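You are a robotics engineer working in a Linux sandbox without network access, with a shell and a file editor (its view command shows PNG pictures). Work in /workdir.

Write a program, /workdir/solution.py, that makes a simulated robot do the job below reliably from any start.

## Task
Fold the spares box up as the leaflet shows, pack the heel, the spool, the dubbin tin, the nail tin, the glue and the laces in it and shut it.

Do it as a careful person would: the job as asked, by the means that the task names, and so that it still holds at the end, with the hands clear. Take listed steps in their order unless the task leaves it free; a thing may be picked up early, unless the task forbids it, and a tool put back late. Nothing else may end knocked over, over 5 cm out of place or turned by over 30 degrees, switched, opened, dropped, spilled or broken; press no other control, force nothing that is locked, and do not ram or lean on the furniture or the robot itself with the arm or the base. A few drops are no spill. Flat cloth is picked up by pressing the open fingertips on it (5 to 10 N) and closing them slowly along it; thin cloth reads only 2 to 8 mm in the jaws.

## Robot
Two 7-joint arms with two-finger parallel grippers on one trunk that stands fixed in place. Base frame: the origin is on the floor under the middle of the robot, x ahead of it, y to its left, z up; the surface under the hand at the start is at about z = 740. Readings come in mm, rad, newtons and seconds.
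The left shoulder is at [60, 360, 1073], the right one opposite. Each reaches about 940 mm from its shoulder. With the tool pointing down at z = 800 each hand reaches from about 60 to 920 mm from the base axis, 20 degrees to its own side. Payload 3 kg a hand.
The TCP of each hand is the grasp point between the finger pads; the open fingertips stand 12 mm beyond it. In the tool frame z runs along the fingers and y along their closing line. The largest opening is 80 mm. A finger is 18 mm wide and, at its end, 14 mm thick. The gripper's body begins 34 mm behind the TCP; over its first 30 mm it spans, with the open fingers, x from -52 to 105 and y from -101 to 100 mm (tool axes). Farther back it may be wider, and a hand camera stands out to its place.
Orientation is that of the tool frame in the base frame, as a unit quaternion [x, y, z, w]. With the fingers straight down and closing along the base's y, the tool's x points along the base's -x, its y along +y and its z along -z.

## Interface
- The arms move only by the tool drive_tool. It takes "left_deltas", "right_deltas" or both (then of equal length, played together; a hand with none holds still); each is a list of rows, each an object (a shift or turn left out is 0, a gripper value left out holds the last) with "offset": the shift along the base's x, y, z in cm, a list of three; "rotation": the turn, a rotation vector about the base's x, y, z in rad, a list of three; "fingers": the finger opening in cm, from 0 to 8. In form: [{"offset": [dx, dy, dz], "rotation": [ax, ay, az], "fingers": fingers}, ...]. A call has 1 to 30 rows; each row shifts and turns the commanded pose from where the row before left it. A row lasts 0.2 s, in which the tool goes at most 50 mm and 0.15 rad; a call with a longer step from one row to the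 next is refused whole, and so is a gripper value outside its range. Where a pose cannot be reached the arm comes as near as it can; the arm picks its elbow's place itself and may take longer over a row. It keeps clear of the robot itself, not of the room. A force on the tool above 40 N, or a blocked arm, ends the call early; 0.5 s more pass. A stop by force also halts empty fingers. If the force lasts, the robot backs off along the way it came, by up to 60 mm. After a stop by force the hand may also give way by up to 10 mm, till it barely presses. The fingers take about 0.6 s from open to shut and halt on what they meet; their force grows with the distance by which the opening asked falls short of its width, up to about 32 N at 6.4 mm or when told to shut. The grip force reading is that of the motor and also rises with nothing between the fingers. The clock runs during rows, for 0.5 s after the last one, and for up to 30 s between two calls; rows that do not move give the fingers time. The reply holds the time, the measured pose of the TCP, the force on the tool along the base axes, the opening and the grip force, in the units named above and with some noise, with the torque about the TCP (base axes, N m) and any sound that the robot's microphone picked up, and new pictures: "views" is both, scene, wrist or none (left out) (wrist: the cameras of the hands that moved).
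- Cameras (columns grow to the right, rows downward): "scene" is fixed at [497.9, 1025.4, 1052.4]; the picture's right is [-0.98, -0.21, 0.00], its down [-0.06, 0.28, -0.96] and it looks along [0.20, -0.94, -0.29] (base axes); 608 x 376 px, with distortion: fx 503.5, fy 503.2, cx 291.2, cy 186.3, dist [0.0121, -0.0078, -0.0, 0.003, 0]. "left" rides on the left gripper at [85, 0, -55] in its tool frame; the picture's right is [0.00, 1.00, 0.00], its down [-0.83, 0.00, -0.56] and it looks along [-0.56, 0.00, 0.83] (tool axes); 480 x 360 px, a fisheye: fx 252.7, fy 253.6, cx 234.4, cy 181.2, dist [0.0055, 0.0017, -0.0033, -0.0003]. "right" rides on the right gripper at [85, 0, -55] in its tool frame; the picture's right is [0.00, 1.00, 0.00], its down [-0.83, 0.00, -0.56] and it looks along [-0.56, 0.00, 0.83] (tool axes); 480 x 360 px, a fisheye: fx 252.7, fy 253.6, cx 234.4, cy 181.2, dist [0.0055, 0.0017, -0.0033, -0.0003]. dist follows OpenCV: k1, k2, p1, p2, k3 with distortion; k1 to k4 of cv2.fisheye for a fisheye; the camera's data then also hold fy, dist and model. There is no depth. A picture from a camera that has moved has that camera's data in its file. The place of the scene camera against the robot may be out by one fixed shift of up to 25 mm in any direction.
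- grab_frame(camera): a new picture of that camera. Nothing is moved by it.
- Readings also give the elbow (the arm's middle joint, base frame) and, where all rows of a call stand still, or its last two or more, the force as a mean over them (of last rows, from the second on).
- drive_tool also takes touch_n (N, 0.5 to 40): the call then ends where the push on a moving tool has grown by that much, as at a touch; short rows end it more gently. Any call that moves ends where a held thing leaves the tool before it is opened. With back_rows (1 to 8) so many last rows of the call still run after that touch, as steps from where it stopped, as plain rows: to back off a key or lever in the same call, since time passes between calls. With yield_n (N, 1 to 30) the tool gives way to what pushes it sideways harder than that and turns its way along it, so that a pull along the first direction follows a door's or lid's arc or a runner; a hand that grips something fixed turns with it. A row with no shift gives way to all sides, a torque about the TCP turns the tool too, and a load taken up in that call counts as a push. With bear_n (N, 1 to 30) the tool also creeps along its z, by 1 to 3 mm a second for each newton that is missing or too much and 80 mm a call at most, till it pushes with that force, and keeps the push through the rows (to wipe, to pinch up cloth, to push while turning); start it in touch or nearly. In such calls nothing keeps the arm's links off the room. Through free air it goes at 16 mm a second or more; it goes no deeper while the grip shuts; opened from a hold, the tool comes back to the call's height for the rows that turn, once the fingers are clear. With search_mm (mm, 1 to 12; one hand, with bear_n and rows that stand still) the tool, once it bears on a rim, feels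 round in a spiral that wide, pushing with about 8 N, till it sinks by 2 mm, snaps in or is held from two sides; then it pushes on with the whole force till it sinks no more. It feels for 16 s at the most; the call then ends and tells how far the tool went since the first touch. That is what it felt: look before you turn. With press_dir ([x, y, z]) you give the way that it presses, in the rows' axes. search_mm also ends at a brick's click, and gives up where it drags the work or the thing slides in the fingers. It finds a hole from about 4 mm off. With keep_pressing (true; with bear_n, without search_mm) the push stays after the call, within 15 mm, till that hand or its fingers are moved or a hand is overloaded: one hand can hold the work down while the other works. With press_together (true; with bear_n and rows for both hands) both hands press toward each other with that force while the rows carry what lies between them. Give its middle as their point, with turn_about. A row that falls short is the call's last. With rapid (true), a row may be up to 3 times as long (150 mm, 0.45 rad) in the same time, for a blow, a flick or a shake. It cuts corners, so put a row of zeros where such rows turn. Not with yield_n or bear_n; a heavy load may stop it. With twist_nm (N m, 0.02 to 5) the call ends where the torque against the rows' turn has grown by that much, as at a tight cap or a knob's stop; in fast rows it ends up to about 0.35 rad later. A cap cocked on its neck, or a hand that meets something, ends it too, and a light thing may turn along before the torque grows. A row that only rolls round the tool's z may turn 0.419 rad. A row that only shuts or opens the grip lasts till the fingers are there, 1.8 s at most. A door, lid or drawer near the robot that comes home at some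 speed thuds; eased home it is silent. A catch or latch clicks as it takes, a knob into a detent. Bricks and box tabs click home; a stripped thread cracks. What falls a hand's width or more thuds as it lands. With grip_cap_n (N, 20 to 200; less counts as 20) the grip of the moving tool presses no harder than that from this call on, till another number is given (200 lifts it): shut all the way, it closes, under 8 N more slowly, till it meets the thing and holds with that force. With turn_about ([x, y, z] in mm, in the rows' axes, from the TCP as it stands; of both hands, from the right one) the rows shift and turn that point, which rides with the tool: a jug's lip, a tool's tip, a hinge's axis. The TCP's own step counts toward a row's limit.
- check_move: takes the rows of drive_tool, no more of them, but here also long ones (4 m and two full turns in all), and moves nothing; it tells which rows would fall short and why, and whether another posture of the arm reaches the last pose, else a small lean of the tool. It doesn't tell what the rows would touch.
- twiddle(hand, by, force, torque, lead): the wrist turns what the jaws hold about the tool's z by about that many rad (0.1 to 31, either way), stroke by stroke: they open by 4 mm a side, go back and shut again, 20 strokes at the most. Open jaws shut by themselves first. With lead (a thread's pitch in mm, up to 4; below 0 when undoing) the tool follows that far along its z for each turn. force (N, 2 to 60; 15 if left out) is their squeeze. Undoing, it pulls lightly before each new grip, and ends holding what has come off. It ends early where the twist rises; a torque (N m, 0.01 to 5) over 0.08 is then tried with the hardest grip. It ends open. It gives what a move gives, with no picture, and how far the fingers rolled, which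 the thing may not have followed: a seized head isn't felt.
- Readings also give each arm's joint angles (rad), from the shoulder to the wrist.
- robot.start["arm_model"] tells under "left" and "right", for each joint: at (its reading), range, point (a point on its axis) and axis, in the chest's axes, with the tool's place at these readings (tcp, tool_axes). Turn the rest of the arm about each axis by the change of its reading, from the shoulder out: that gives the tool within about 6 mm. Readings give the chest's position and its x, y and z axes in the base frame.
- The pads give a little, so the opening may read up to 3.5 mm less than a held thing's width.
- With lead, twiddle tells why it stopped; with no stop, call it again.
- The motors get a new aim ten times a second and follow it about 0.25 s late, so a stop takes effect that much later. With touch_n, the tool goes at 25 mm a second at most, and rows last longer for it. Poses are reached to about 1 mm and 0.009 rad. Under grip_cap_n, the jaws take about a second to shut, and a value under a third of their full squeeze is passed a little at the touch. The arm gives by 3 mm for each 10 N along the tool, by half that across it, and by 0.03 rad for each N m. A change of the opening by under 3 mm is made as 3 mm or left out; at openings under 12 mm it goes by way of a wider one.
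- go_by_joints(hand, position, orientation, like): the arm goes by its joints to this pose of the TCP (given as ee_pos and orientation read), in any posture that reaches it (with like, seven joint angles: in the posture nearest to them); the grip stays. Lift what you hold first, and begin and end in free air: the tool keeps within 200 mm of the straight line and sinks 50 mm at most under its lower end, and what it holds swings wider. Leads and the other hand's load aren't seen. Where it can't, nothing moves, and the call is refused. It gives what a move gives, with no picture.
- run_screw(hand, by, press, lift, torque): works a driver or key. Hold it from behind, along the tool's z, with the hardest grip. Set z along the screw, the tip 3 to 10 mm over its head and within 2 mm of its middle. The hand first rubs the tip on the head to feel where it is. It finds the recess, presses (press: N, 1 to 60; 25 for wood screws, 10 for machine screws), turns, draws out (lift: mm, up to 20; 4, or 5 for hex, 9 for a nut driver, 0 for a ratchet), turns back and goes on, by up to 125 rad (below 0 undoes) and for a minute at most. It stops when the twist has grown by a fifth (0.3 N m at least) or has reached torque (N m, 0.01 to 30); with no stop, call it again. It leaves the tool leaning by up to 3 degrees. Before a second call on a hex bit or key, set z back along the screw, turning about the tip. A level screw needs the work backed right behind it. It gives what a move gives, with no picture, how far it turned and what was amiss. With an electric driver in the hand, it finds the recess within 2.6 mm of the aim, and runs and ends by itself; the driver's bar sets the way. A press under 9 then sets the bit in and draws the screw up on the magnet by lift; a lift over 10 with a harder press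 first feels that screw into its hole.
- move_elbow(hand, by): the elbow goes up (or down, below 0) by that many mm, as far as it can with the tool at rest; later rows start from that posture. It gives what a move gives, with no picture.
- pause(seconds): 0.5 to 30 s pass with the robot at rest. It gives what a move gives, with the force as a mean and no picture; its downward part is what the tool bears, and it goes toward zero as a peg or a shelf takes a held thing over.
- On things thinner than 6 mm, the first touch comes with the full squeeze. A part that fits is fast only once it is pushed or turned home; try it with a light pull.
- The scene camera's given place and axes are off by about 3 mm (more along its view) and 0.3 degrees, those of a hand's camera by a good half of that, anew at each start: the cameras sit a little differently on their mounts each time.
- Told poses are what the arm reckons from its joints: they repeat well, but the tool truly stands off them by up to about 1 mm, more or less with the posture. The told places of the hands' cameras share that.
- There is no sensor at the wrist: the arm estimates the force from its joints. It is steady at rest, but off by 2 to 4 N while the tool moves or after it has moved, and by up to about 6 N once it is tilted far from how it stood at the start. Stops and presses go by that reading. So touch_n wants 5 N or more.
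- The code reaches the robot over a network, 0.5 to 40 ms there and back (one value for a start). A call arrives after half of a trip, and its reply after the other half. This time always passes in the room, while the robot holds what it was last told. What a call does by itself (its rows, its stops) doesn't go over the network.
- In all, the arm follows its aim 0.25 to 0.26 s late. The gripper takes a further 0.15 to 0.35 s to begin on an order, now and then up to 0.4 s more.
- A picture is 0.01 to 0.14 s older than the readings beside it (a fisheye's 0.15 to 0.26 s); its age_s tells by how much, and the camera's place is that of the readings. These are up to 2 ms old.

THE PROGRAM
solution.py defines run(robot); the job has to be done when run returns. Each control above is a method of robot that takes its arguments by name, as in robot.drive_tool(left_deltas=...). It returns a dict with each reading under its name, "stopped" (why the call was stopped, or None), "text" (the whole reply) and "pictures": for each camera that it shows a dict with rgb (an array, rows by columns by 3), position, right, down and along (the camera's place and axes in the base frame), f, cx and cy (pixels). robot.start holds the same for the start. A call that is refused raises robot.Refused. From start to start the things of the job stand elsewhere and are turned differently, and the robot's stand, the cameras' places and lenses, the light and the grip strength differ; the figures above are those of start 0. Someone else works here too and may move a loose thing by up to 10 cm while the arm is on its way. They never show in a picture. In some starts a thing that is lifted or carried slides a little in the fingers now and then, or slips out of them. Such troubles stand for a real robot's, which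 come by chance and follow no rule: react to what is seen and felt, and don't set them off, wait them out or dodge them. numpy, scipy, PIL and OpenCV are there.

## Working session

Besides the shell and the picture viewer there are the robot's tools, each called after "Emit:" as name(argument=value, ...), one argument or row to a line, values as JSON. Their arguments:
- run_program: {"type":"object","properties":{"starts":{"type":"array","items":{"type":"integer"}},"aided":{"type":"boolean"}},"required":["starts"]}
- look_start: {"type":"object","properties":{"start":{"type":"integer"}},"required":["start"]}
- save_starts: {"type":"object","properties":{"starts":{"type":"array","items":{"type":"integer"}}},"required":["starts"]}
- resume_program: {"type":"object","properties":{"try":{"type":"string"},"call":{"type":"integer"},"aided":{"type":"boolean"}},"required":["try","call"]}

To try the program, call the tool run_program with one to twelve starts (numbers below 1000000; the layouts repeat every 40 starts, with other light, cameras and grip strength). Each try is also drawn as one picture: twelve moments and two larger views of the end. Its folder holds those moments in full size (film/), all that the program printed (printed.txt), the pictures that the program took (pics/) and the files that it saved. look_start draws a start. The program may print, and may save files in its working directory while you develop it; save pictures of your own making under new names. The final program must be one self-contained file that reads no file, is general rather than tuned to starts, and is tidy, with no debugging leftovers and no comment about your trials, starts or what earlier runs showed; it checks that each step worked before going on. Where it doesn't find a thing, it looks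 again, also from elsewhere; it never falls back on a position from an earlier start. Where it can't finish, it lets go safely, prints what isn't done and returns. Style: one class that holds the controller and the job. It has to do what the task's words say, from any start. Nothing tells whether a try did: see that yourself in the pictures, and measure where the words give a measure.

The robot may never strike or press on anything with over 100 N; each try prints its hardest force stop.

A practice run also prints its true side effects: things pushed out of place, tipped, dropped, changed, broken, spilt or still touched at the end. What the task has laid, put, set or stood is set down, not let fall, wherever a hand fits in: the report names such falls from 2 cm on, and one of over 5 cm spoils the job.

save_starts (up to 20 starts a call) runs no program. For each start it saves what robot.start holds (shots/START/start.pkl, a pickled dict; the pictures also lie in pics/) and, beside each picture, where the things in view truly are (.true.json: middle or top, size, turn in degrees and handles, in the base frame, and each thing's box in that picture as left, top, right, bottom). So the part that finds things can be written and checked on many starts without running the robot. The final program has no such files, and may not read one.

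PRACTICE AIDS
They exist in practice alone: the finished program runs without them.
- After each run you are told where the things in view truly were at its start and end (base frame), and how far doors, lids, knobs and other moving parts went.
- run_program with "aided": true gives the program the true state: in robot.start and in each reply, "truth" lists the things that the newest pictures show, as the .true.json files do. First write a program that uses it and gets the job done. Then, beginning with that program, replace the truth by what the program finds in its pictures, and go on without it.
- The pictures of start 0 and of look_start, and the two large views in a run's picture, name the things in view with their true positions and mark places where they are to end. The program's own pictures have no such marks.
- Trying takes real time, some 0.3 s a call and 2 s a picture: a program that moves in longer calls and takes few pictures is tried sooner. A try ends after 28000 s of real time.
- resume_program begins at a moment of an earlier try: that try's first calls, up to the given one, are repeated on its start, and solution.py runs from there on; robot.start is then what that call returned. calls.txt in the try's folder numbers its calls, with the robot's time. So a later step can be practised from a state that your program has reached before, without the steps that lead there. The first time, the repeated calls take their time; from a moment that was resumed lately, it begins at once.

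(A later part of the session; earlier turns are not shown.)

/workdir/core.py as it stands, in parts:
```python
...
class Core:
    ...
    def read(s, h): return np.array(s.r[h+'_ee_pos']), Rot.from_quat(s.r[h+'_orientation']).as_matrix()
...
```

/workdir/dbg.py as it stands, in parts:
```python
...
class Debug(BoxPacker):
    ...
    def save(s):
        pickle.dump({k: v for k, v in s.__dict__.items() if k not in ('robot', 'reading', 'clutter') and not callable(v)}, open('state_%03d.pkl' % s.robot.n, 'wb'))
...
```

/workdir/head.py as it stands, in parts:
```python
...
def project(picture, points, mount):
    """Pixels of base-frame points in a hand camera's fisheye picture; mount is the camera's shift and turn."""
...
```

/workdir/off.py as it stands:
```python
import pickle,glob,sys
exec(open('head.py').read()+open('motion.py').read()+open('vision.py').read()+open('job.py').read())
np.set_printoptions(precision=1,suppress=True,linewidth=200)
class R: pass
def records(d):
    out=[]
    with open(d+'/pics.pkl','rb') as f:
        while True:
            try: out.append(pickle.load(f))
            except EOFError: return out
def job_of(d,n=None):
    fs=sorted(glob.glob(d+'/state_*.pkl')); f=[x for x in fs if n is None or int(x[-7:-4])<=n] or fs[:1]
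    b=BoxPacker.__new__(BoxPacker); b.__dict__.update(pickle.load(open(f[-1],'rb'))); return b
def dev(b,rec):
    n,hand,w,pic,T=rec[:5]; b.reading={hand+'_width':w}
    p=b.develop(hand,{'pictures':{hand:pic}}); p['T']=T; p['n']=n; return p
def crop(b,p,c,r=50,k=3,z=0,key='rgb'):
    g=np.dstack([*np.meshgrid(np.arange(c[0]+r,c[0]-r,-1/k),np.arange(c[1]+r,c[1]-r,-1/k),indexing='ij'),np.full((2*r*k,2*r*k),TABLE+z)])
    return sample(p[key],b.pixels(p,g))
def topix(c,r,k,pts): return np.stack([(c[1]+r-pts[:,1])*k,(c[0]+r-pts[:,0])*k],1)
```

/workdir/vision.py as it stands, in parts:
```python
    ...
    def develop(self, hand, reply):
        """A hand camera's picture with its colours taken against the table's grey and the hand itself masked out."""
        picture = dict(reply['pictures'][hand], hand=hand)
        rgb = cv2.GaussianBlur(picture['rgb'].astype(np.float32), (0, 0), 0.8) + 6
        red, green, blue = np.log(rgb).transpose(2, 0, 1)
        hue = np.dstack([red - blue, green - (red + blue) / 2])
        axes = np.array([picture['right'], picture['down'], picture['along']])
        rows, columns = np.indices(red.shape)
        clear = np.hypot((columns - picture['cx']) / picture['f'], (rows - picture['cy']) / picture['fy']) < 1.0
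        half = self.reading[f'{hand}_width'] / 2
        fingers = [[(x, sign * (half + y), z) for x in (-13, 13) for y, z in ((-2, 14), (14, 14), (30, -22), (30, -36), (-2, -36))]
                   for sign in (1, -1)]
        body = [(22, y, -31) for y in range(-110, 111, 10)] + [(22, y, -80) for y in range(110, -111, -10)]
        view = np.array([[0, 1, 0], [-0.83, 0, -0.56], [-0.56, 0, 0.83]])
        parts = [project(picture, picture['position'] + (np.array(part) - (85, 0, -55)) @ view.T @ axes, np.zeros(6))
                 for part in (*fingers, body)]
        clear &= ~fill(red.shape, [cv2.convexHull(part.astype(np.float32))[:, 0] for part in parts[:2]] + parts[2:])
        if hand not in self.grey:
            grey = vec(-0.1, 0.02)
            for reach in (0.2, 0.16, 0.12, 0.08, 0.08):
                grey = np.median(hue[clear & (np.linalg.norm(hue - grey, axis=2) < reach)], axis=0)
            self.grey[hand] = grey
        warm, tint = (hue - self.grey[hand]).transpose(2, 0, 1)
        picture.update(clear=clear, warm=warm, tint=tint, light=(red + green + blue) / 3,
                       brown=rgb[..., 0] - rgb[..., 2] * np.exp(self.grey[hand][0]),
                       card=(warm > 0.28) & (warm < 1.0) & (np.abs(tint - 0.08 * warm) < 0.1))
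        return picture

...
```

Emit:
run_program(
  starts=[83,86,89,92,95,98,103,109],
  aided=true,
)

```text
start 83: the program ran to its end; ended at 1120 s after 630 calls; force stops 1, the hardest at 40 N; side effects: spool was let fall 4 cm into its place; laces was let fall 4 cm into its place; picture: runs/075_start83/film.png
truly, at the start (base frame, mm): spares box middle [567.0, 226.0, 741.0], turned 7.0 degrees; heel middle [783.0, 63.0, 748.0], turned -26.0 degrees; spares box inside top [567.0, 228.0, 743.0], turned 7.0 degrees; spool middle [739.0, -63.0, 751.0], turned -104.0 degrees; dubbin tin middle [639.0, -74.0, 748.0], turned 179.0 degrees; nail tin middle [480.0, -199.0, 748.0], turned 38.0 degrees; glue middle [480.0, -90.0, 749.0], turned -84.0 degrees; laces middle [549.0, -46.0, 749.0], turned 4.0 degrees; spares box front wall middle [581.0, 114.0, 741.0], turned to -0.0 degrees (shut 90.0, open 0.0); spares box back wall middle [554.0, 339.0, 741.0], turned to -0.0 degrees (shut 90.0, open 0.0); spares box left side middle [430.0, 209.0, 741.0], turned to 0.0 degrees (shut 90.0, open 0.0); spares box wall top middle [585.0, 84.0, 741.0], turned to -0.0 degrees (shut 90.0, open 0.0); spares box right side middle [704.0, 243.0, 741.0], turned to 0.0 degrees (shut 90.0, open 0.0); spares box inner wall middle [588.0, 55.0, 741.0], turned to -0.0 degrees (shut 90.0, open 0.0); spares box left front ear middle [444.0, 98.0, 741.0], turned to -0.0 degrees (shut 90.0, open 0.0); spares box left back ear middle [417.0, 321.0, 741.0], turned to 0.0 degrees (shut 90.0, open 0.0)
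truly, at the end (base frame, mm): laces middle [623.0, -105.0, 770.0], turned 90.0 degrees; spares box wall top middle [563.0, -79.0, 795.0], turned to 85.7 degrees (shut 90.0, open 0.0); spares box front wall middle [563.0, -83.0, 768.0], turned to 89.5 degrees (shut 90.0, open 0.0); spares box inner wall middle [563.0, -75.0, 769.0], turned to 93.5 degrees (shut 90.0, open 0.0); spares box lid flap middle [563.0, -71.0, 769.0], turned to 86.3 degrees (shut 90.0, open 0.0); spares box lid middle [563.0, 11.0, 793.0], turned to 93.5 degrees (shut 90.0, open 0.0); spares box left lid wing middle [457.0, 8.0, 772.0], turned to 93.4 degrees (shut 90.0, open 0.0); spares box left side middle [451.0, 4.0, 768.0], turned to 89.4 degrees (shut 90.0, open 0.0); spares box right side middle [675.0, 4.0, 768.0], turned to 89.4 degrees (shut 90.0, open 0.0); spares box back wall middle [563.0, 92.0, 768.0], turned to 87.7 degrees (shut 90.0, open 0.0); suede eraser middle [562.0, -482.0, 757.0], turned -90.0 degrees; cream jar middle [472.0, -497.0, 763.0], turned -90.0 degrees; leaflet middle [972.0, 273.0, 873.0], turned -93.0 degrees
truly, parts that move: spares box front wall turns from 90 (shut) to 0 (open) degrees: -0 at the start, -0 to 90.5 on the way, 89.5 at the end; spares box back wall turns from 90 (shut) to 0 (open) degrees: -0 at the start, -0.6 to 90.6 on the way, 87.7 at the end; spares box left side turns from 90 (shut) to 0 (open) degrees: 0 at the start, -0.2 to 91.8 on the way, 89.4 at the end; spares box wall top turns from 90 (shut) to 0 (open) degrees: -0 at the start, -0.1 to 98.3 on the way, 85.7 at the end; spares box right side turns from 90 (shut) to 0 (open) degrees: 0 at the start, -0.1 to 92 on the way, 89.4 at the end; spares box inner wall turns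 from 90 (shut) to 0 (open) degrees: -0 at the start, -0 to 111.6 on the way, 93.5 at the end; spares box left front ear turns from 90 (shut) to 0 (open) degrees: -0 at the start, -0.1 to 164.4 on the way, 89.6 at the end; spares box left back ear turns from 90 (shut) to 0 (open) degrees: 0 at the start, 0 to 164.8 on the way, 89.7 at the end

start 86: the program ran to its end; ended at 1401 s after 767 calls; force stops 0; side effects: spare nails was dropped, not set down; nail tin was let fall 6 cm into its place; glue was let fall 4 cm into its place; picture: runs/075_start86/film.png
truly, at the start (base frame, mm): spares box middle [614.0, 285.0, 741.0], turned 8.0 degrees; heel middle [842.0, 13.0, 748.0], turned -119.0 degrees; spares box inside top [613.0, 287.0, 743.0], turned 8.0 degrees; spool middle [502.0, -22.0, 751.0], turned 151.0 degrees; dubbin tin middle [499.0, -102.0, 748.0], turned -12.0 degrees; nail tin middle [645.0, -179.0, 748.0], turned -75.0 degrees; glue middle [594.0, -36.0, 749.0], turned 124.0 degrees; laces middle [765.0, 13.0, 749.0], turned -89.0 degrees; spares box left back ear middle [462.0, 378.0, 741.0], turned to 0.0 degrees (shut 90.0, open 0.0); spares box left side middle [477.0, 266.0, 741.0], turned to 0.0 degrees (shut 90.0, open 0.0); spares box back wall middle [598.0, 397.0, 741.0], turned to -0.0 degrees (shut 90.0, open 0.0); spares box left lid wing middle [457.0, 490.0, 741.0], turned to 0.0 degrees (shut 90.0, open 0.0); spares box left front ear middle [492.0, 155.0, 741.0], turned to -0.0 degrees (shut 90.0, open 0.0); spares box lid middle [584.0, 504.0, 741.0], turned to 0.0 degrees (shut 90.0, open 0.0); spares box front wall middle [629.0, 173.0, 741.0], turned to -0.0 degrees (shut 90.0, open 0.0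); spares box wall top middle [633.0, 143.0, 741.0], turned to -0.0 degrees (shut 90.0, open 0.0)
truly, at the end (base frame, mm): laces middle [630.0, -158.0, 749.0], turned 69.0 degrees; spares box wall top middle [586.0, -72.0, 795.0], turned to 84.5 degrees (shut 90.0, open 0.0); spares box front wall middle [586.0, -75.0, 768.0], turned to 89.5 degrees (shut 90.0, open 0.0); spares box inner wall middle [586.0, -68.0, 769.0], turned to 94.7 degrees (shut 90.0, open 0.0); spares box lid middle [588.0, 18.0, 792.0], turned to 94.2 degrees (shut 90.0, open 0.0); spares box right side middle [699.0, 10.0, 768.0], turned to 89.6 degrees (shut 90.0, open 0.0); spares box left side middle [476.0, 13.0, 768.0], turned to 89.6 degrees (shut 90.0, open 0.0); spares box back wall middle [589.0, 99.0, 768.0], turned to 87.8 degrees (shut 90.0, open 0.0); suede eraser middle [612.0, -482.0, 757.0], turned -90.0 degrees; cream jar middle [522.0, -497.0, 763.0], turned -90.0 degrees; leaflet middle [964.0, 328.0, 873.0], turned -90.0 degrees
truly, parts that move: spares box left back ear turns from 90 (shut) to 0 (open) degrees: 0 at the start, 0 to 164.3 on the way, 89.8 at the end; spares box left side turns from 90 (shut) to 0 (open) degrees: 0 at the start, -0.2 to 91.5 on the way, 89.6 at the end; spares box back wall turns from 90 (shut) to 0 (open) degrees: -0 at the start, -0.8 to 90.6 on the way, 87.8 at the end; spares box left lid wing turns from 90 (shut) to 0 (open) degrees: 0 at the start, 0 to 162.9 on the way, 92.5 at the end; spares box left front ear turns from 90 (shut) to 0 (open) degrees: -0 at the start, -0.1 to 164.4 on the way, 89.6 at the end; spares box lid turns from 90 (shut) to 0 (open) degrees: 0 at the start, -1.4 to 94.2 on the way, 94.2 at the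 end; spares box front wall turns from 90 (shut) to 0 (open) degrees: -0 at the start, -0 to 90.5 on the way, 89.5 at the end; spares box wall top turns from 90 (shut) to 0 (open) degrees: -0 at the start, -0.1 to 98.4 on the way, 84.5 at the end

start 89: the program ran to its end; ended at 1022 s after 543 calls; force stops 0; side effects: laces was let fall 4 cm into its place; picture: runs/075_start89/film.png
truly, at the start (base frame, mm): spares box middle [539.0, 170.0, 741.0], turned -9.0 degrees; heel middle [800.0, -127.0, 748.0], turned 79.0 degrees; spares box inside top [539.0, 172.0, 743.0], turned -9.0 degrees; spool middle [637.0, -143.0, 751.0], turned -18.0 degrees; dubbin tin middle [413.0, -185.0, 748.0], turned -107.0 degrees; nail tin middle [713.0, -288.0, 748.0], turned 118.0 degrees; glue middle [528.0, -90.0, 749.0], turned -89.0 degrees; laces middle [732.0, -71.0, 749.0], turned 74.0 degrees; spares box right side middle [675.0, 149.0, 741.0], turned to 0.0 degrees (shut 90.0, open 0.0); spares box front wall middle [521.0, 58.0, 741.0], turned to -0.0 degrees (shut 90.0, open 0.0); spares box right front ear middle [658.0, 38.0, 741.0], turned to -0.0 degrees (shut 90.0, open 0.0); spares box back wall middle [556.0, 282.0, 741.0], turned to -0.0 degrees (shut 90.0, open 0.0); spares box right back ear middle [692.0, 260.0, 741.0], turned to 0.0 degrees (shut 90.0, open 0.0); spares box wall top middle [517.0, 28.0, 741.0], turned to -0.0 degrees (shut 90.0, open 0.0); spares box inner wall middle [512.0, 0.0, 741.0], turned to -0.0 degrees (shut 90.0, open 0.0); spares box left side middle [402.0, 191.0, 741.0], turned to 0.0 degrees (shut 90.0, open 0.0)
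truly, at the end (base frame, mm): spares box middle [556.0, 10.0, 741.0], turned 0.0 degrees; spares box wall top middle [556.0, -73.0, 795.0], turned to 85.5 degrees (shut 90.0, open 0.0); spares box lid flap middle [556.0, -65.0, 784.0], turned to 90.2 degrees (shut 90.0, open 0.0); spares box front wall middle [556.0, -77.0, 768.0], turned to 89.5 degrees (shut 90.0, open 0.0); spares box lid middle [556.0, 18.0, 800.0], turned to 88.6 degrees (shut 90.0, open 0.0); spares box right lid wing middle [661.0, 13.0, 780.0], turned to 94.1 degrees (shut 90.0, open 0.0); spares box left lid wing middle [450.0, 13.0, 780.0], turned to 91.9 degrees (shut 90.0, open 0.0); spares box right side middle [668.0, 10.0, 768.0], turned to 88.9 degrees (shut 90.0, open 0.0); spares box left side middle [444.0, 10.0, 768.0], turned to 88.9 degrees (shut 90.0, open 0.0); spares box back wall middle [556.0, 98.0, 768.0], turned to 87.3 degrees (shut 90.0, open 0.0); suede eraser middle [562.0, -532.0, 757.0], turned -90.0 degrees; cream jar middle [472.0, -547.0, 763.0], turned -90.0 degrees; leaflet middle [939.0, 176.0, 873.0], turned -82.0 degrees
truly, parts that move: spares box right side turns from 90 (shut) to 0 (open) degrees: 0 at the start, -0.2 to 92 on the way, 88.9 at the end; spares box front wall turns from 90 (shut) to 0 (open) degrees: -0 at the start, -0 to 90.5 on the way, 89.5 at the end; spares box right front ear turns from 90 (shut) to 0 (open) degrees: -0 at the start, -0 to 165.2 on the way, 89.6 at the end; spares box back wall turns from 90 (shut) to 0 (open) degrees: -0 at the start, -0.3 to 90.6 on the way, 87.3 at the end; spares box right back ear turns from 90 (shut) to 0 (open) degrees: 0 at the start, 0 to 166.7 on the way, 89.4 at the end; spares box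 wall top turns from 90 (shut) to 0 (open) degrees: -0 at the start, -0 to 98.4 on the way, 85.5 at the end; spares box inner wall turns from 90 (shut) to 0 (open) degrees: -0 at the start, -0 to 111.3 on the way, 93.6 at the end; spares box left side turns from 90 (shut) to 0 (open) degrees: 0 at the start, -0.1 to 91.5 on the way, 88.9 at the end

start 92: the program ran to its end; ended at 1220 s after 721 calls; force stops 1, the hardest at 40 N; side effects: spare nails was dropped, not set down; spare heel was dropped, not set down; spare thread was dropped, not set down; heel was let fall 5 cm into its place; spool was let fall 6 cm into its place; nail tin was let fall 5 cm into its place; picture: runs/075_start92/film.png
truly, at the start (base frame, mm): spares box middle [694.0, 210.0, 741.0], turned 8.0 degrees; heel middle [841.0, -68.0, 748.0], turned 130.0 degrees; spares box inside top [694.0, 212.0, 743.0], turned 8.0 degrees; spool middle [735.0, -196.0, 751.0], turned -29.0 degrees; dubbin tin middle [618.0, -73.0, 748.0], turned -84.0 degrees; nail tin middle [741.0, -83.0, 748.0], turned -8.0 degrees; glue middle [552.0, -103.0, 749.0], turned 73.0 degrees; laces middle [884.0, -215.0, 749.0], turned 107.0 degrees; spares box left back ear middle [541.0, 302.0, 741.0], turned to 0.0 degrees (shut 90.0, open 0.0); spares box back wall middle [678.0, 322.0, 741.0], turned to -0.0 degrees (shut 90.0, open 0.0); spares box left lid wing middle [535.0, 414.0, 741.0], turned to 0.0 degrees (shut 90.0, open 0.0); spares box left side middle [557.0, 190.0, 741.0], turned to 0.0 degrees (shut 90.0, open 0.0); spares box lid middle [662.0, 429.0, 741.0], turned to 0.0 degrees (shut 90.0, open 0.0); cream jar middle [572.0, -547.0, 763.0], turned -90.0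 degrees; suede eraser middle [662.0, -532.0, 757.0], turned -90.0 degrees; spares box right back ear middle [814.0, 341.0, 741.0], turned to 0.0 degrees (shut 90.0, open 0.0)
truly, at the end (base frame, mm): heel middle [640.0, -152.0, 748.0], turned 33.0 degrees; laces middle [649.0, -338.0, 755.0], turned 71.0 degrees; spares box wall top middle [633.0, -83.0, 795.0], turned to 84.5 degrees (shut 90.0, open 0.0); spares box front wall middle [632.0, -87.0, 768.0], turned to 89.5 degrees (shut 90.0, open 0.0); spares box inner wall middle [633.0, -79.0, 769.0], turned to 94.7 degrees (shut 90.0, open 0.0); spares box lid flap middle [633.0, -75.0, 769.0], turned to 86.4 degrees (shut 90.0, open 0.0); spares box lid middle [633.0, 7.0, 793.0], turned to 93.4 degrees (shut 90.0, open 0.0); spares box left lid wing middle [528.0, 5.0, 772.0], turned to 94.9 degrees (shut 90.0, open 0.0); spares box left side middle [521.0, 1.0, 768.0], turned to 89.4 degrees (shut 90.0, open 0.0); spares box right side middle [745.0, 0.0, 768.0], turned to 89.4 degrees (shut 90.0, open 0.0); spares box back wall middle [633.0, 88.0, 768.0], turned to 87.7 degrees (shut 90.0, open 0.0); suede eraser middle [662.0, -532.0, 757.0], turned -90.0 degrees; cream jar middle [572.0, -547.0, 763.0], turned -90.0 degrees
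truly, parts that move: spares box left back ear turns from 90 (shut) to 0 (open) degrees: 0 at the start, 0 to 164.9 on the way, 89.7 at the end; spares box back wall turns from 90 (shut) to 0 (open) degrees: -0 at the start, -0.7 to 90.6 on the way, 87.7 at the end; spares box left lid wing turns from 90 (shut) to 0 (open) degrees: 0 at the start, 0 to 165.1 on the way, 94.9 at the end; spares box left side turns from 90 (shut) to 0 (open) degrees: 0 at the start, -1.2 to 92 on the way, 89.4 at the end; spares box lid turns from 90 (shut) to 0 (open) degrees: 0 at the start, -1.4 to 93.4 on the way, 93.4 at the end; spares box right back ear turns from 90 (shut) to 0 (open) degrees: 0 at the start, 0 to 165.9 on the way, 89.7 at the end; spares box left front ear turns from 90 (shut) to 0 (open) degrees: -0 at the start, -0.1 to 165.6 on the way, 89.6 at the end; spares box front wall turns from 90 (shut) to 0 (open) degrees: -0 at the start, -0 to 90.5 on the way, 89.5 at the end

start 95: the program ran to its end; ended at 1105 s after 626 calls; force stops 0; side effects: spare nails was dropped, not set down; nail tin was let fall 6 cm into its place; picture: runs/075_start95/film.png
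truly, at the start (base frame, mm): spares box middle [613.0, 236.0, 741.0], turned 6.0 degrees; heel middle [831.0, -115.0, 748.0], turned -118.0 degrees; spares box inside top [612.0, 238.0, 743.0], turned 6.0 degrees; spool middle [719.0, -156.0, 751.0], turned -78.0 degrees; dubbin tin middle [546.0, -138.0, 748.0], turned -80.0 degrees; nail tin middle [730.0, -275.0, 748.0], turned -108.0 degrees; glue middle [577.0, -44.0, 749.0], turned 144.0 degrees; laces middle [622.0, -121.0, 749.0], turned 18.0 degrees; spares box left side middle [475.0, 222.0, 741.0], turned to 0.0 degrees (shut 90.0, open 0.0); spares box left front ear middle [487.0, 110.0, 741.0], turned to -0.0 degrees (shut 90.0, open 0.0); spares box left back ear middle [464.0, 334.0, 741.0], turned to 0.0 degrees (shut 90.0, open 0.0); spares box front wall middle [624.0, 124.0, 741.0], turned to -0.0 degrees (shut 90.0, open 0.0); spares box wall top middle [627.0, 94.0, 741.0], turned to -0.0 degrees (shut 90.0, open 0.0); spares box inner wall middle [630.0, 65.0, 741.0], turned to -0.0 degrees (shut 90.0, open 0.0); spares box back wall middle [601.0, 349.0, 741.0], turned to -0.0 degrees (shut 90.0, open 0.0); spares box left lid wing middle [463.0, 447.0, 741.0], turned to 0.0 degrees (shut 90.0, open 0.0)
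truly, at the end (base frame, mm): laces middle [642.0, -155.0, 749.0], turned -90.0 degrees; spares box wall top middle [585.0, -87.0, 795.0], turned to 86.0 degrees (shut 90.0, open 0.0); spares box front wall middle [585.0, -91.0, 768.0], turned to 89.5 degrees (shut 90.0, open 0.0); spares box inner wall middle [585.0, -84.0, 769.0], turned to 93.2 degrees (shut 90.0, open 0.0); spares box lid middle [583.0, 3.0, 792.0], turned to 94.2 degrees (shut 90.0, open 0.0); spares box left side middle [471.0, -7.0, 768.0], turned to 89.6 degrees (shut 90.0, open 0.0); spares box right side middle [695.0, -1.0, 768.0], turned to 89.6 degrees (shut 90.0, open 0.0); spares box back wall middle [581.0, 84.0, 768.0], turned to 87.8 degrees (shut 90.0, open 0.0); suede eraser middle [612.0, -532.0, 757.0], turned -90.0 degrees; cream jar middle [522.0, -547.0, 763.0], turned -90.0 degrees; leaflet middle [969.0, 149.0, 873.0], turned -93.0 degrees
truly, parts that move: spares box left side turns from 90 (shut) to 0 (open) degrees: 0 at the start, -0.5 to 91.5 on the way, 89.6 at the end; spares box left front ear turns from 90 (shut) to 0 (open) degrees: -0 at the start, -0 to 165.2 on the way, 89.6 at the end; spares box left back ear turns from 90 (shut) to 0 (open) degrees: 0 at the start, 0 to 164.4 on the way, 89.7 at the end; spares box front wall turns from 90 (shut) to 0 (open) degrees: -0 at the start, -0 to 90.5 on the way, 89.5 at the end; spares box wall top turns from 90 (shut) to 0 (open) degrees: -0 at the start, -0 to 98.1 on the way, 86 at the end; spares box inner wall turns from 90 (shut) to 0 (open) degrees: -0 at the start, -0 to 111.4 on the way, 93.2 at the end; spares box back wall turns from 90 (shut) to 0 (open) degrees: -0 at the start, -0.9 to 90.6 on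 the way, 87.8 at the end; spares box left lid wing turns from 90 (shut) to 0 (open) degrees: 0 at the start, 0 to 163.2 on the way, 93.4 at the end

start 98: the program ran to its end; ended at 1390 s after 765 calls; force stops 0; side effects: spare dubbin was dropped, not set down; spare laces was dropped, not set down; spool was let fall 5 cm into its place; dubbin tin was let fall 6 cm into its place; glue was let fall 3 cm into its place; laces was let fall 6 cm into its place; picture: runs/075_start98/film.png
truly, at the start (base frame, mm): spares box middle [613.0, 248.0, 742.0], turned 20.0 degrees; heel middle [822.0, -247.0, 748.0], turned 124.0 degrees; spares box inside top [612.0, 249.0, 743.0], turned 20.0 degrees; spool middle [780.0, 35.0, 751.0], turned -6.0 degrees; dubbin tin middle [697.0, -95.0, 748.0], turned -98.0 degrees; nail tin middle [614.0, -202.0, 748.0], turned 49.0 degrees; glue middle [522.0, -22.0, 749.0], turned 53.0 degrees; laces middle [611.0, -105.0, 749.0], turned 62.0 degrees; spares box left side middle [483.0, 200.0, 742.0], turned to -0.0 degrees (shut 90.0, open 0.0); spares box left front ear middle [522.0, 94.0, 742.0], turned to -0.0 degrees (shut 90.0, open 0.0); spares box left back ear middle [445.0, 306.0, 742.0], turned to -0.0 degrees (shut 90.0, open 0.0); spares box front wall middle [652.0, 141.0, 742.0], turned to 0.0 degrees (shut 90.0, open 0.0); spares box wall top middle [663.0, 113.0, 742.0], turned to -0.0 degrees (shut 90.0, open 0.0); spares box back wall middle [574.0, 354.0, 742.0], turned to -0.1 degrees (shut 90.0, open 0.0); spares box inner wall middle [673.0, 86.0, 742.0], turned to 0.0 degrees (shut 90.0, open 0.0); spares box left lid wing middle [416.0, 415.0, 742.0], turned to 0.0 degrees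 (shut 90.0, open 0.0)
truly, at the end (base frame, mm): spares box middle [589.0, -7.0, 741.0], turned 0.0 degrees; spares box wall top middle [589.0, -90.0, 795.0], turned to 84.1 degrees (shut 90.0, open 0.0); spares box lid flap middle [589.0, -81.0, 801.0], turned to 92.4 degrees (shut 90.0, open 0.0); spares box front wall middle [589.0, -94.0, 768.0], turned to 89.5 degrees (shut 90.0, open 0.0); spares box lid middle [589.0, 2.0, 809.0], turned to 83.0 degrees (shut 90.0, open 0.0); spares box left lid wing middle [484.0, -4.0, 789.0], turned to 93.3 degrees (shut 90.0, open 0.0); spares box right side middle [701.0, -7.0, 768.0], turned to 88.8 degrees (shut 90.0, open 0.0); spares box left side middle [477.0, -6.0, 768.0], turned to 88.8 degrees (shut 90.0, open 0.0); spares box back wall middle [590.0, 81.0, 768.0], turned to 86.8 degrees (shut 90.0, open 0.0); suede eraser middle [612.0, -532.0, 757.0], turned -90.0 degrees; cream jar middle [522.0, -547.0, 763.0], turned -90.0 degrees; leaflet middle [967.0, 236.0, 873.0], turned -93.0 degrees
truly, parts that move: spares box left side turns from 90 (shut) to 0 (open) degrees: -0 at the start, -1.3 to 92 on the way, 88.8 at the end; spares box left front ear turns from 90 (shut) to 0 (open) degrees: -0 at the start, -0 to 164.2 on the way, 89.6 at the end; spares box left back ear turns from 90 (shut) to 0 (open) degrees: -0 at the start, -0 to 166.2 on the way, 89.4 at the end; spares box front wall turns from 90 (shut) to 0 (open) degrees: 0 at the start, -0.1 to 90.6 on the way, 89.5 at the end; spares box wall top turns from 90 (shut) to 0 (open) degrees: -0 at the start, -0 to 98.4 on the way, 84.1 at the end; spares box back wall turns from 90 (shut) to 0 (open) degrees: -0.1 at the start, -1 to 90.6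 on the way, 86.8 at the end; spares box inner wall turns from 90 (shut) to 0 (open) degrees: 0 at the start, 0 to 115.3 on the way, 94.5 at the end; spares box left lid wing turns from 90 (shut) to 0 (open) degrees: 0 at the start, 0 to 164.1 on the way, 93.3 at the end

start 103: the program ran to its end; ended at 1185 s after 691 calls; force stops 0; side effects: spare nails was dropped, not set down; dubbin tin was let fall 5 cm into its place; nail tin was let fall 5 cm into its place; glue was let fall 4 cm into its place; picture: runs/075_start103/film.png
truly, at the start (base frame, mm): spares box middle [653.0, 227.0, 741.0], turned -13.0 degrees; heel middle [831.0, 53.0, 748.0], turned -44.0 degrees; spares box inside top [654.0, 228.0, 743.0], turned -13.0 degrees; spool middle [687.0, -47.0, 751.0], turned 152.0 degrees; dubbin tin middle [567.0, -162.0, 748.0], turned -65.0 degrees; nail tin middle [870.0, -120.0, 748.0], turned 149.0 degrees; glue middle [595.0, 29.0, 751.0], turned -162.0 degrees; laces middle [693.0, -106.0, 749.0], turned 175.0 degrees; spares box left side middle [519.0, 258.0, 741.0], turned to 0.0 degrees (shut 90.0, open 0.0); spares box left back ear middle [544.0, 368.0, 741.0], turned to 0.0 degrees (shut 90.0, open 0.0); spares box left front ear middle [493.0, 148.0, 741.0], turned to -0.0 degrees (shut 90.0, open 0.0); spares box back wall middle [679.0, 337.0, 741.0], turned to -0.0 degrees (shut 90.0, open 0.0); spares box left lid wing middle [579.0, 475.0, 741.0], turned to 0.0 degrees (shut 90.0, open 0.0); spares box front wall middle [628.0, 116.0, 741.0], turned to -0.0 degrees (shut 90.0, open 0.0); suede eraser middle [612.0, -432.0, 757.0], turned -90.0 degrees; cream jar middle [522.0, -447.0, 763.0], turned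 -90.0 degrees
truly, at the end (base frame, mm): spares box middle [582.0, 0.0, 741.0], turned 0.0 degrees; glue middle [518.0, -103.0, 770.0], turned 90.0 degrees; spares box wall top middle [582.0, -83.0, 795.0], turned to 86.1 degrees (shut 90.0, open 0.0); spares box lid flap middle [582.0, -75.0, 783.0], turned to 90.0 degrees (shut 90.0, open 0.0); spares box front wall middle [582.0, -87.0, 768.0], turned to 89.5 degrees (shut 90.0, open 0.0); spares box lid middle [582.0, 8.0, 800.0], turned to 88.9 degrees (shut 90.0, open 0.0); spares box left lid wing middle [476.0, 3.0, 780.0], turned to 92.7 degrees (shut 90.0, open 0.0); spares box left side middle [470.0, 0.0, 768.0], turned to 89.0 degrees (shut 90.0, open 0.0); spares box right side middle [694.0, 1.0, 768.0], turned to 89.0 degrees (shut 90.0, open 0.0); suede eraser middle [612.0, -432.0, 757.0], turned -90.0 degrees; spares box back wall middle [582.0, 88.0, 768.0], turned to 87.3 degrees (shut 90.0, open 0.0); cream jar middle [522.0, -447.0, 763.0], turned -90.0 degrees; welt brush middle [522.0, -552.0, 759.0], turned -90.0 degrees; leaflet middle [989.0, 276.0, 873.0], turned -87.0 degrees
truly, parts that move: spares box left side turns from 90 (shut) to 0 (open) degrees: 0 at the start, -0.8 to 92 on the way, 89 at the end; spares box left back ear turns from 90 (shut) to 0 (open) degrees: 0 at the start, 0 to 166.1 on the way, 89.4 at the end; spares box left front ear turns from 90 (shut) to 0 (open) degrees: -0 at the start, -0.1 to 164.4 on the way, 89.6 at the end; spares box back wall turns from 90 (shut) to 0 (open) degrees: -0 at the start, -1.1 to 90.6 on the way, 87.3 at the end; spares box left lid wing turns from 90 (shut) to 0 (open) degrees: 0 at the start, 0 to 161.5 on the way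, 92.7 at the end; spares box front wall turns from 90 (shut) to 0 (open) degrees: -0 at the start, -0 to 90.5 on the way, 89.5 at the end; spares box inner wall turns from 90 (shut) to 0 (open) degrees: -0 at the start, -0 to 110.5 on the way, 93.1 at the end; spares box wall top turns from 90 (shut) to 0 (open) degrees: -0 at the start, -0 to 97 on the way, 86.1 at the end

start 109: the program ran to its end; ended at 1346 s after 736 calls; force stops 0; side effects: dubbin tin was let fall 4 cm into its place; glue was let fall 3 cm into its place; picture: runs/075_start109/film.png
truly, at the start (base frame, mm): spares box middle [565.0, 246.0, 742.0], turned -28.0 degrees; heel middle [739.0, -12.0, 748.0], turned 67.0 degrees; spares box inside top [565.0, 248.0, 743.0], turned -28.0 degrees; spool middle [660.0, -96.0, 751.0], turned 8.0 degrees; dubbin tin middle [598.0, -27.0, 748.0], turned -153.0 degrees; nail tin middle [650.0, -220.0, 748.0], turned -152.0 degrees; glue middle [451.0, -36.0, 749.0], turned -61.0 degrees; laces middle [823.0, -146.0, 749.0], turned 134.0 degrees; spares box left side middle [442.0, 310.0, 742.0], turned to -0.0 degrees (shut 90.0, open 0.0); suede eraser middle [562.0, -482.0, 757.0], turned -90.0 degrees; spares box front wall middle [512.0, 146.0, 742.0], turned to 0.0 degrees (shut 90.0, open 0.0); spares box left front ear middle [390.0, 210.0, 742.0], turned to -0.0 degrees (shut 90.0, open 0.0); spares box wall top middle [498.0, 119.0, 742.0], turned to -0.0 degrees (shut 90.0, open 0.0); spares box back wall middle [617.0, 347.0, 742.0], turned to -0.1 degrees (shut 90.0, open 0.0); spares box inner wall middle [485.0, 93.0, 742.0], turned to 0.0 degrees (shut 90.0, open 0.0); spares box left back ear middle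 [494.0, 410.0, 742.0], turned to -0.0 degrees (shut 90.0, open 0.0)
truly, at the end (base frame, mm): spares box middle [560.0, 10.0, 741.0], turned -1.0 degrees; heel middle [560.0, 13.0, 751.0], turned -89.0 degrees; spares box inside top [560.0, 12.0, 743.0], turned -1.0 degrees; spool middle [557.0, -42.0, 754.0], turned -12.0 degrees; dubbin tin middle [511.0, -54.0, 766.0], turned -175.0 degrees; nail tin middle [609.0, 63.0, 751.0], turned 106.0 degrees; glue middle [476.0, -17.0, 752.0], turned -66.0 degrees; laces middle [619.0, -26.0, 752.0], turned 89.0 degrees; spares box wall top middle [558.0, -74.0, 795.0], turned to 86.0 degrees (shut 90.0, open 0.0); spares box front wall middle [558.0, -77.0, 768.0], turned to 89.5 degrees (shut 90.0, open 0.0); spares box inner wall middle [558.0, -70.0, 769.0], turned to 93.2 degrees (shut 90.0, open 0.0); spares box lid middle [562.0, 110.0, 862.0], turned to 52.4 degrees (shut 90.0, open 0.0); spares box lid flap middle [561.0, 69.0, 942.0], turned to 73.3 degrees (shut 90.0, open 0.0); spares box left lid wing middle [456.0, 92.0, 861.0], turned to 93.4 degrees (shut 90.0, open 0.0); spares box right lid wing middle [667.0, 87.0, 861.0], turned to 94.0 degrees (shut 90.0, open 0.0); spares box right side middle [672.0, 8.0, 768.0], turned to 88.9 degrees (shut 90.0, open 0.0)
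truly, parts that move: spares box left side turns from 90 (shut) to 0 (open) degrees: -0 at the start, -0.1 to 91.5 on the way, 88.9 at the end; spares box front wall turns from 90 (shut) to 0 (open) degrees: 0 at the start, 0 to 90.5 on the way, 89.5 at the end; spares box left front ear turns from 90 (shut) to 0 (open) degrees: -0 at the start, -0 to 162.9 on the way, 89.6 at the end; spares box wall top turns from 90 (shut) to 0 (open) degrees: -0 at the start, -0 to 98.4 on the way, 86 at the end; spares box back wall turns from 90 (shut) to 0 (open) degrees: -0.1 at the start, -0.4 to 90.6 on the way, 51.3 at the end; spares box inner wall turns from 90 (shut) to 0 (open) degrees: 0 at the start, 0 to 110.4 on the way, 93.2 at the end; spares box left back ear turns from 90 (shut) to 0 (open) degrees: -0 at the start, -0 to 164.8 on the way, 89 at the end; spares box lid turns from 90 (shut) to 0 (open) degrees: 0.1 at the start, -1.5 to 86.2 on the way, 52.4 at the end
```

```bash
cd /workdir; for d in runs/075_*; do echo "== $d"; grep "^DROP\|^GAVE\|passed its\|^While\|^Stopped\|^The box" $d/log.txt | cut -c1-110; tail -3 $d/log.txt | grep " box " | sed 's/n[0-9]* m.*BW/BW/; s/NW=.*//'; done
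```

```text
== runs/075_start103
DROP 361 heel at 0 -74 -> [  0.4 -21.   11. ] -91.0 [53.0, 50.0, 16.0] 
DROP 396 spool at 0 -108 -> [  -6.5 -121.7   11. ] 160.0 [36.0, 36.0, 22.0] 
DROP 425 dubbin tin at -51 -73 -> [-52.8 -60.1  26. ] -8.0 [47.0, 47.0, 17.0] 
GAVE UP 472 the dubbin tin can't be found
DROP 494 nail tin at 51 -64 -> [ 49.4 -55.7  26. ] -174.0 [47.0, 47.0, 17.0] 
GAVE UP 541 the nail tin can't be found
DROP 552 glue at -61 -90 -> [ -63.7 -102.7   30. ] 90.0 [60.0, 30.0, 18.0] 
GAVE UP 606 the glue can't be found
DROP 617 laces at 61 -73 -> [ 76.5 -32.4  33. ] 33.0 [60.0, 30.0, 18.0] 
GAVE UP 664 the laces can't be found
The box is folded, packed and shut.
691 1185s box 583 -1 0.4 err 0.7 -1.4 0.4 BW=88(87) L=93(89) Fl=86(90) 
The box is folded, packed and shut.
== runs/075_start109
DROP 314 heel at 0 -94 -> [  -6.  -143.3    8. ] -94.0 [53.0, 50.0, 16.0] 
DROP 354 spool at 0 -103 -> [   4.6 -202.8   11. ] -11.0 [36.0, 36.0, 22.0] 
DROP 383 dubbin tin at -51 -76 -> [-50.3 -67.9  26. ] -178.0 [47.0, 47.0, 17.0] 
GAVE UP 431 the dubbin tin can't be found
DROP 442 nail tin at 51 -83 -> [ 50.5 -37.9  11. ] 152.0 [47.0, 47.0, 17.0] 
DROP 477 glue at -61 -70 -> [-75.3 -53.1  34. ] -48.0 [60.0, 30.0, 18.0] 
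GAVE UP 533 the glue can't be found
DROP 555 laces at 61 -102 -> [  61.5 -140.5    9. ] 89.0 [60.0, 30.0, 18.0] 
Stopped: couldn't shut the lid. Not done: shut the box.
== runs/075_start83
  STOP call 111 peel_ears stopped in row 27 (left hand): the force on the tool passed its limit at 40 N (the r
While trying to lift the far ears: stopped in row 27 (left hand): the force on the tool passed its limit at 40
  withdraw 111 RuntimeError('stopped in row 27 (left hand): the force on the tool passed its limit at 40 N (th
DROP 344 heel at 0 -95 -> [  -3.1 -147.9    8. ] -89.0 [53.0, 50.0, 16.0] 
DROP 373 spool at 0 -76 -> [ -0.4 -63.4  21. ] -180.0 [36.0, 36.0, 22.0] 
GAVE UP 429 the spool can't be found
DROP 440 dubbin tin at -51 -99 -> [ -52.3 -160.3    8. ] -179.0 [47.0, 47.0, 17.0] 
DROP 469 nail tin at 51 -107 -> [  50.6 -147.9    8. ] -29.0 [47.0, 47.0, 17.0] 
DROP 511 glue at -61 -88 -> [ -62.5 -163.4    9. ] 90.0 [60.0, 30.0, 18.0] 
DROP 540 laces at 61 -105 -> [  60.4 -107.9   30. ] 90.0 [60.0, 30.0, 18.0] 
GAVE UP 603 the laces can't be found
The box is folded, packed and shut.
630 1120s box 563 5 -0.1 err -0.4 0.6 -0.1 BW=89(88) L=93(94) Fl=86(86) 
The box is folded, packed and shut.
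== runs/075_start86
While trying to raise the front wall: stopped in row 12 (left hand): the held thing left the tool; the command
DROP 378 heel at 0 -97 -> [   9.9 -156.1    8. ] -120.0 [53.0, 50.0, 16.0] 
DROP 420 spool at 0 -87 -> [  0.3 -43.8  14. ] -153.0 [36.0, 36.0, 22.0] 
DROP 483 nail tin at 51 -82 -> [ 51.4 -37.4  11. ] 79.0 [47.0, 47.0, 17.0] 
GAVE UP 519 a finger landed on something beside the nail tin
DROP 533 glue at -61 -84 -> [-61.3 -66.5  33. ] -90.0 [60.0, 30.0, 18.0] 
GAVE UP 582 the glue can't be found
DROP 593 laces at 61 -92 -> [  50.7 -146.8    9. ] 68.0 [60.0, 30.0, 18.0] 
GAVE UP 638 the laces landed on something
The box is folded, packed and shut.
767 1401s box 586 11 -0.9 err -0.9 -0.5 0.1 BW=89(88) L=93(94) Fl=86(86) 
The box is folded, packed and shut.
== runs/075_start89
DROP 303 heel at 0 -96 -> [   7.6 -157.3    8. ] -1.0 [53.0, 50.0, 16.0] 
DROP 332 spool at 0 -94 -> [  -0.4 -240.9   11. ] -21.0 [36.0, 36.0, 22.0] 
DROP 387 nail tin at 51 -67 -> [ 50.1 -15.   11. ] -96.0 [47.0, 47.0, 17.0] 
DROP 446 laces at 61 -60 -> [ 62.  -53.9  33. ] 90.0 [60.0, 30.0, 18.0] 
GAVE UP 494 the laces can't be found
The box is folded, packed and shut.
543 1022s box 555 10 0.0 err -0.6 -0.2 0.0 BW=88(87) L=88(89) Fl=90(90) 
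The box is folded, packed and shut.
== runs/075_start92
  STOP call 176 raise_side stopped in row 9 (left hand): the force on the tool passed its limit at 40 N (the r
While trying to raise the near side: stopped in row 9 (left hand): the force on the tool passed its limit at 4
  withdraw 176 RuntimeError('stopped in row 9 (left hand): the force on the tool passed its limit at 40 N (the
DROP 352 heel at 0 -98 -> [  -2.1 -141.     8. ] 44.0 [53.0, 50.0, 16.0] 
GAVE UP 415 the heel can't be found
DROP 426 spool at 0 -75 -> [  0.4 -60.7  21. ] 1.0 [36.0, 36.0, 22.0] 
GAVE UP 482 the spool can't be found
DROP 493 dubbin tin at -51 -98 -> [ -84.3 -191.1    8. ] 149.0 [47.0, 47.0, 17.0] 
DROP 522 nail tin at 51 -82 -> [ 50.8 -59.3  26. ] -1.0 [47.0, 47.0, 17.0] 
GAVE UP 569 the nail tin can't be found
DROP 581 glue at -61 -85 -> [-58.3 -16.8  12. ] -91.0 [60.0, 30.0, 18.0] 
DROP 623 laces at 61 -82 -> [  25.8 -117.2   28. ] 15.0 [60.0, 30.0, 18.0] 
GAVE UP 693 the laces can't be found
The box is folded, packed and shut.
721 1220s box 634 -0 -0.1 err 1.2 -0.1 -0.1 BW=90(88) L=93(93) Fl=86(86) 
The box is folded, packed and shut.
== runs/075_start95
DROP 328 heel at 0 -84 -> [  -7.9 -138.3    8. ] 70.0 [53.0, 50.0, 16.0] 
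DROP 357 spool at 0 -91 -> [ -0.2 -43.5  14. ] 78.0 [36.0, 36.0, 22.0] 
DROP 394 dubbin tin at -51 -72 -> [-50.1 -29.6  11. ] 11.0 [47.0, 47.0, 17.0] 
DROP 449 nail tin at 51 -65 -> [ 49.8 -51.8  11. ] -107.0 [47.0, 47.0, 17.0] 
GAVE UP 509 the nail tin can't be found
DROP 520 glue at -61 -95 -> [ -60.2 -142.4    9. ] -88.0 [60.0, 30.0, 18.0] 
DROP 549 laces at 61 -108 -> [  31.6 -290.1    9. ] 89.0 [60.0, 30.0, 18.0] UNSEEN
GAVE UP 594 the laces landed on something
The box is folded, packed and shut.
626 1105s box 583 -4 1.6 err -0.3 0.1 0.6 BW=90(88) L=98(94) Fl=82(86) 
The box is folded, packed and shut.
== runs/075_start98
DROP 344 heel at 0 -98 -> [ -12.5 -154.1    8. ] -108.0 [53.0, 50.0, 16.0] 
DROP 373 spool at 0 -78 -> [ -0.3 -64.9  21. ] 0.0 [36.0, 36.0, 22.0] 
GAVE UP 386 the right hand fell short of its pose
DROP 397 dubbin tin at -51 -61 -> [-50.3 -48.3  11. ] -97.0 [47.0, 47.0, 17.0] 
GAVE UP 451 the dubbin tin can't be found
DROP 490 glue at -61 -62 -> [-61.9 -49.6  45. ] 90.0 [60.0, 30.0, 18.0] 
GAVE UP 554 the glue can't be found
DROP 565 laces at 61 -78 -> [ 61.2 -28.1  12. ] -90.0 [60.0, 30.0, 18.0] 
GAVE UP 602 a finger landed on something beside the laces
Stopped: couldn't shut the lid. Not done: shut the box.
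```

```bash
cd /workdir && cat > t18.py <<'E'
exec(open('off.py').read())
import re
from PIL import Image
tiles=[]
for d in sorted(glob.glob('runs/075_*')):
    recs=records(d); L=open(d+'/log.txt').read().split('\n')
    ev=[l for l in L if l.startswith(('DROP','GAVE'))]
    for a,g in zip(ev,ev[1:]):
        if a.startswith('DROP') and g.startswith('GAVE'):
            n=int(a.split()[1]); name=re.match(r'DROP \d+ (.*) at',a).group(1); n2=int(g.split()[1])
            best=None
            for r in recs:
                if n<r[0]<n2 and r[1]=='right' and name in r[4]:
                    c=np.array(r[4][name]['centre']); p=r[3]
                    dd=np.linalg.norm(np.array(p['position'])-c-(0,-60,0))
                    if best is None or dd<best[0]: best=dd,r,c
            _,r,c=best; p=r[3]; px=project(p,c,np.zeros(6)).astype(int)
            im=Image.fromarray(p['rgb']).crop((px[0]-60,px[1]-60,px[0]+60,px[1]+60)).resize((240,240),Image.BICUBIC)
            im=np.clip(np.array(im)*1.3,0,255).astype(np.uint8).copy(); cv2.putText(im,'%s %s'%(d[14:],name),(3,14),0,0.5,(255,255,0),1); cv2.putText(im,a.split('->')[1].split(']')[0],(3,232),0,0.45,(255,255,0),1); tiles.append(im)
while len(tiles)%6: tiles.append(np.zeros_like(tiles[0]))
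Image.fromarray(np.vstack([np.hstack(tiles[i:i+6]) for i in range(0,len(tiles),6)])).save('v.png')
E
python3 t18.py
```

```text
Traceback (most recent call last):
  File "/workdir/t18.py", line 10, in <module>
    n=int(a.split()[1]); name=re.match(r'DROP \d+ (.*) at',a).group(1); n2=int(g.split()[1])
                                                                           ~~~^^^^^^^^^^^^^^
ValueError: invalid literal for int() with base 10: 'UP'
```

View /workdir/v.png

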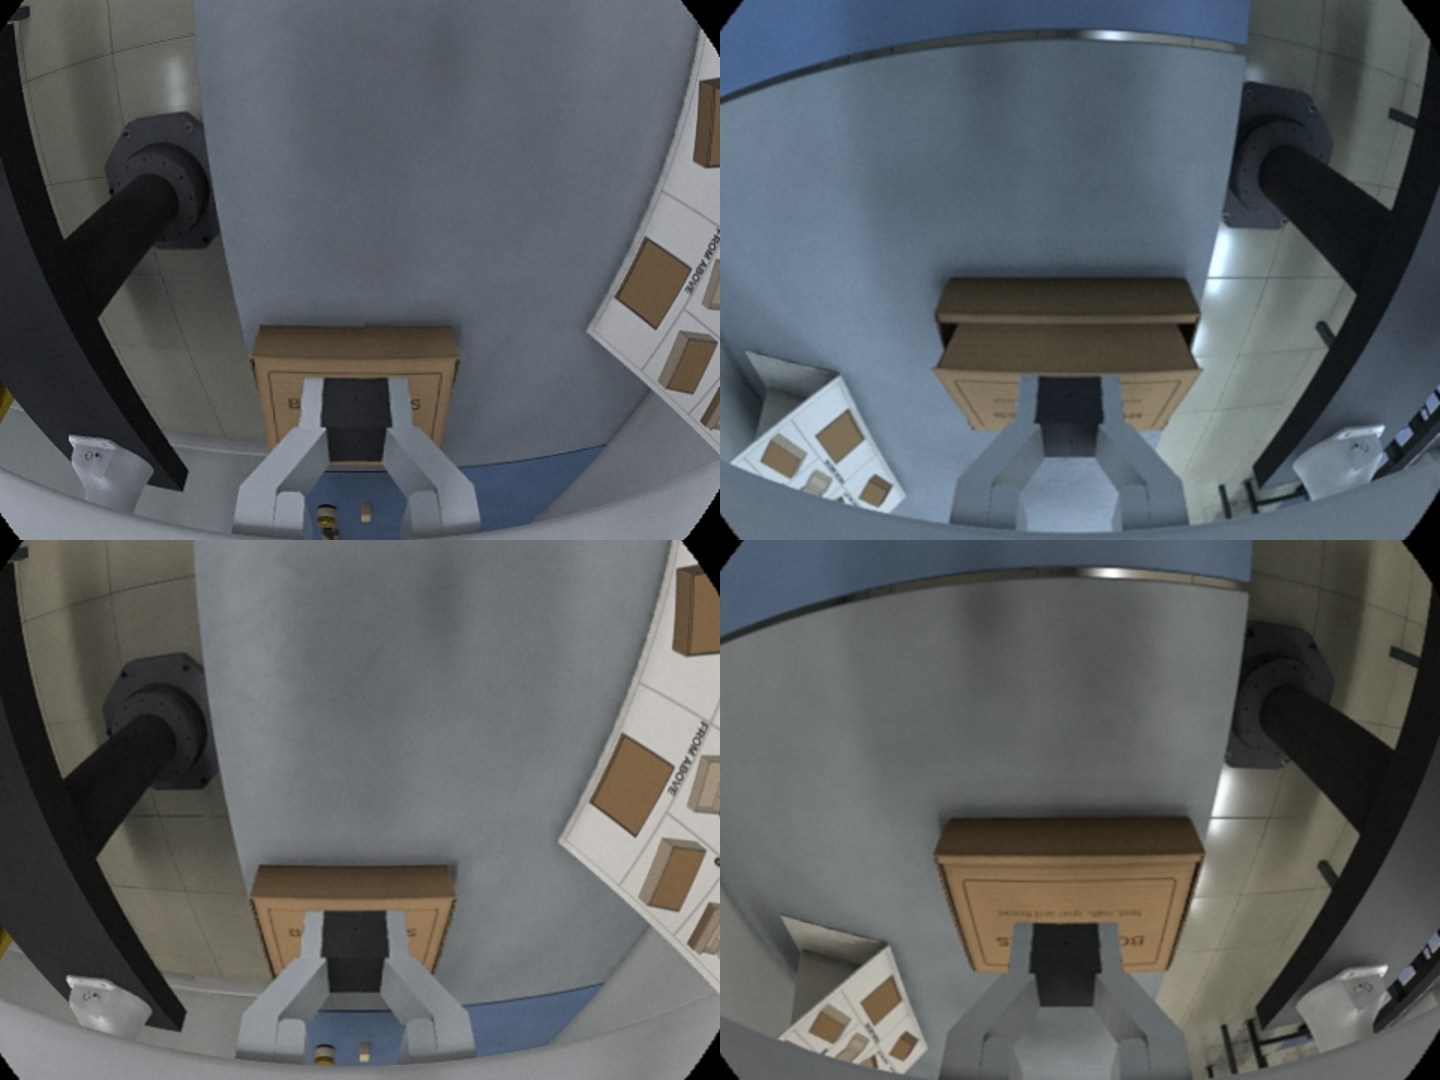

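```bash
cd /workdir && sed -i 's/n2=int(g.split()\[1\])/n2=int(g.split()[2])/' t18.py && python3 t18.py
```

```text
(no output)
```

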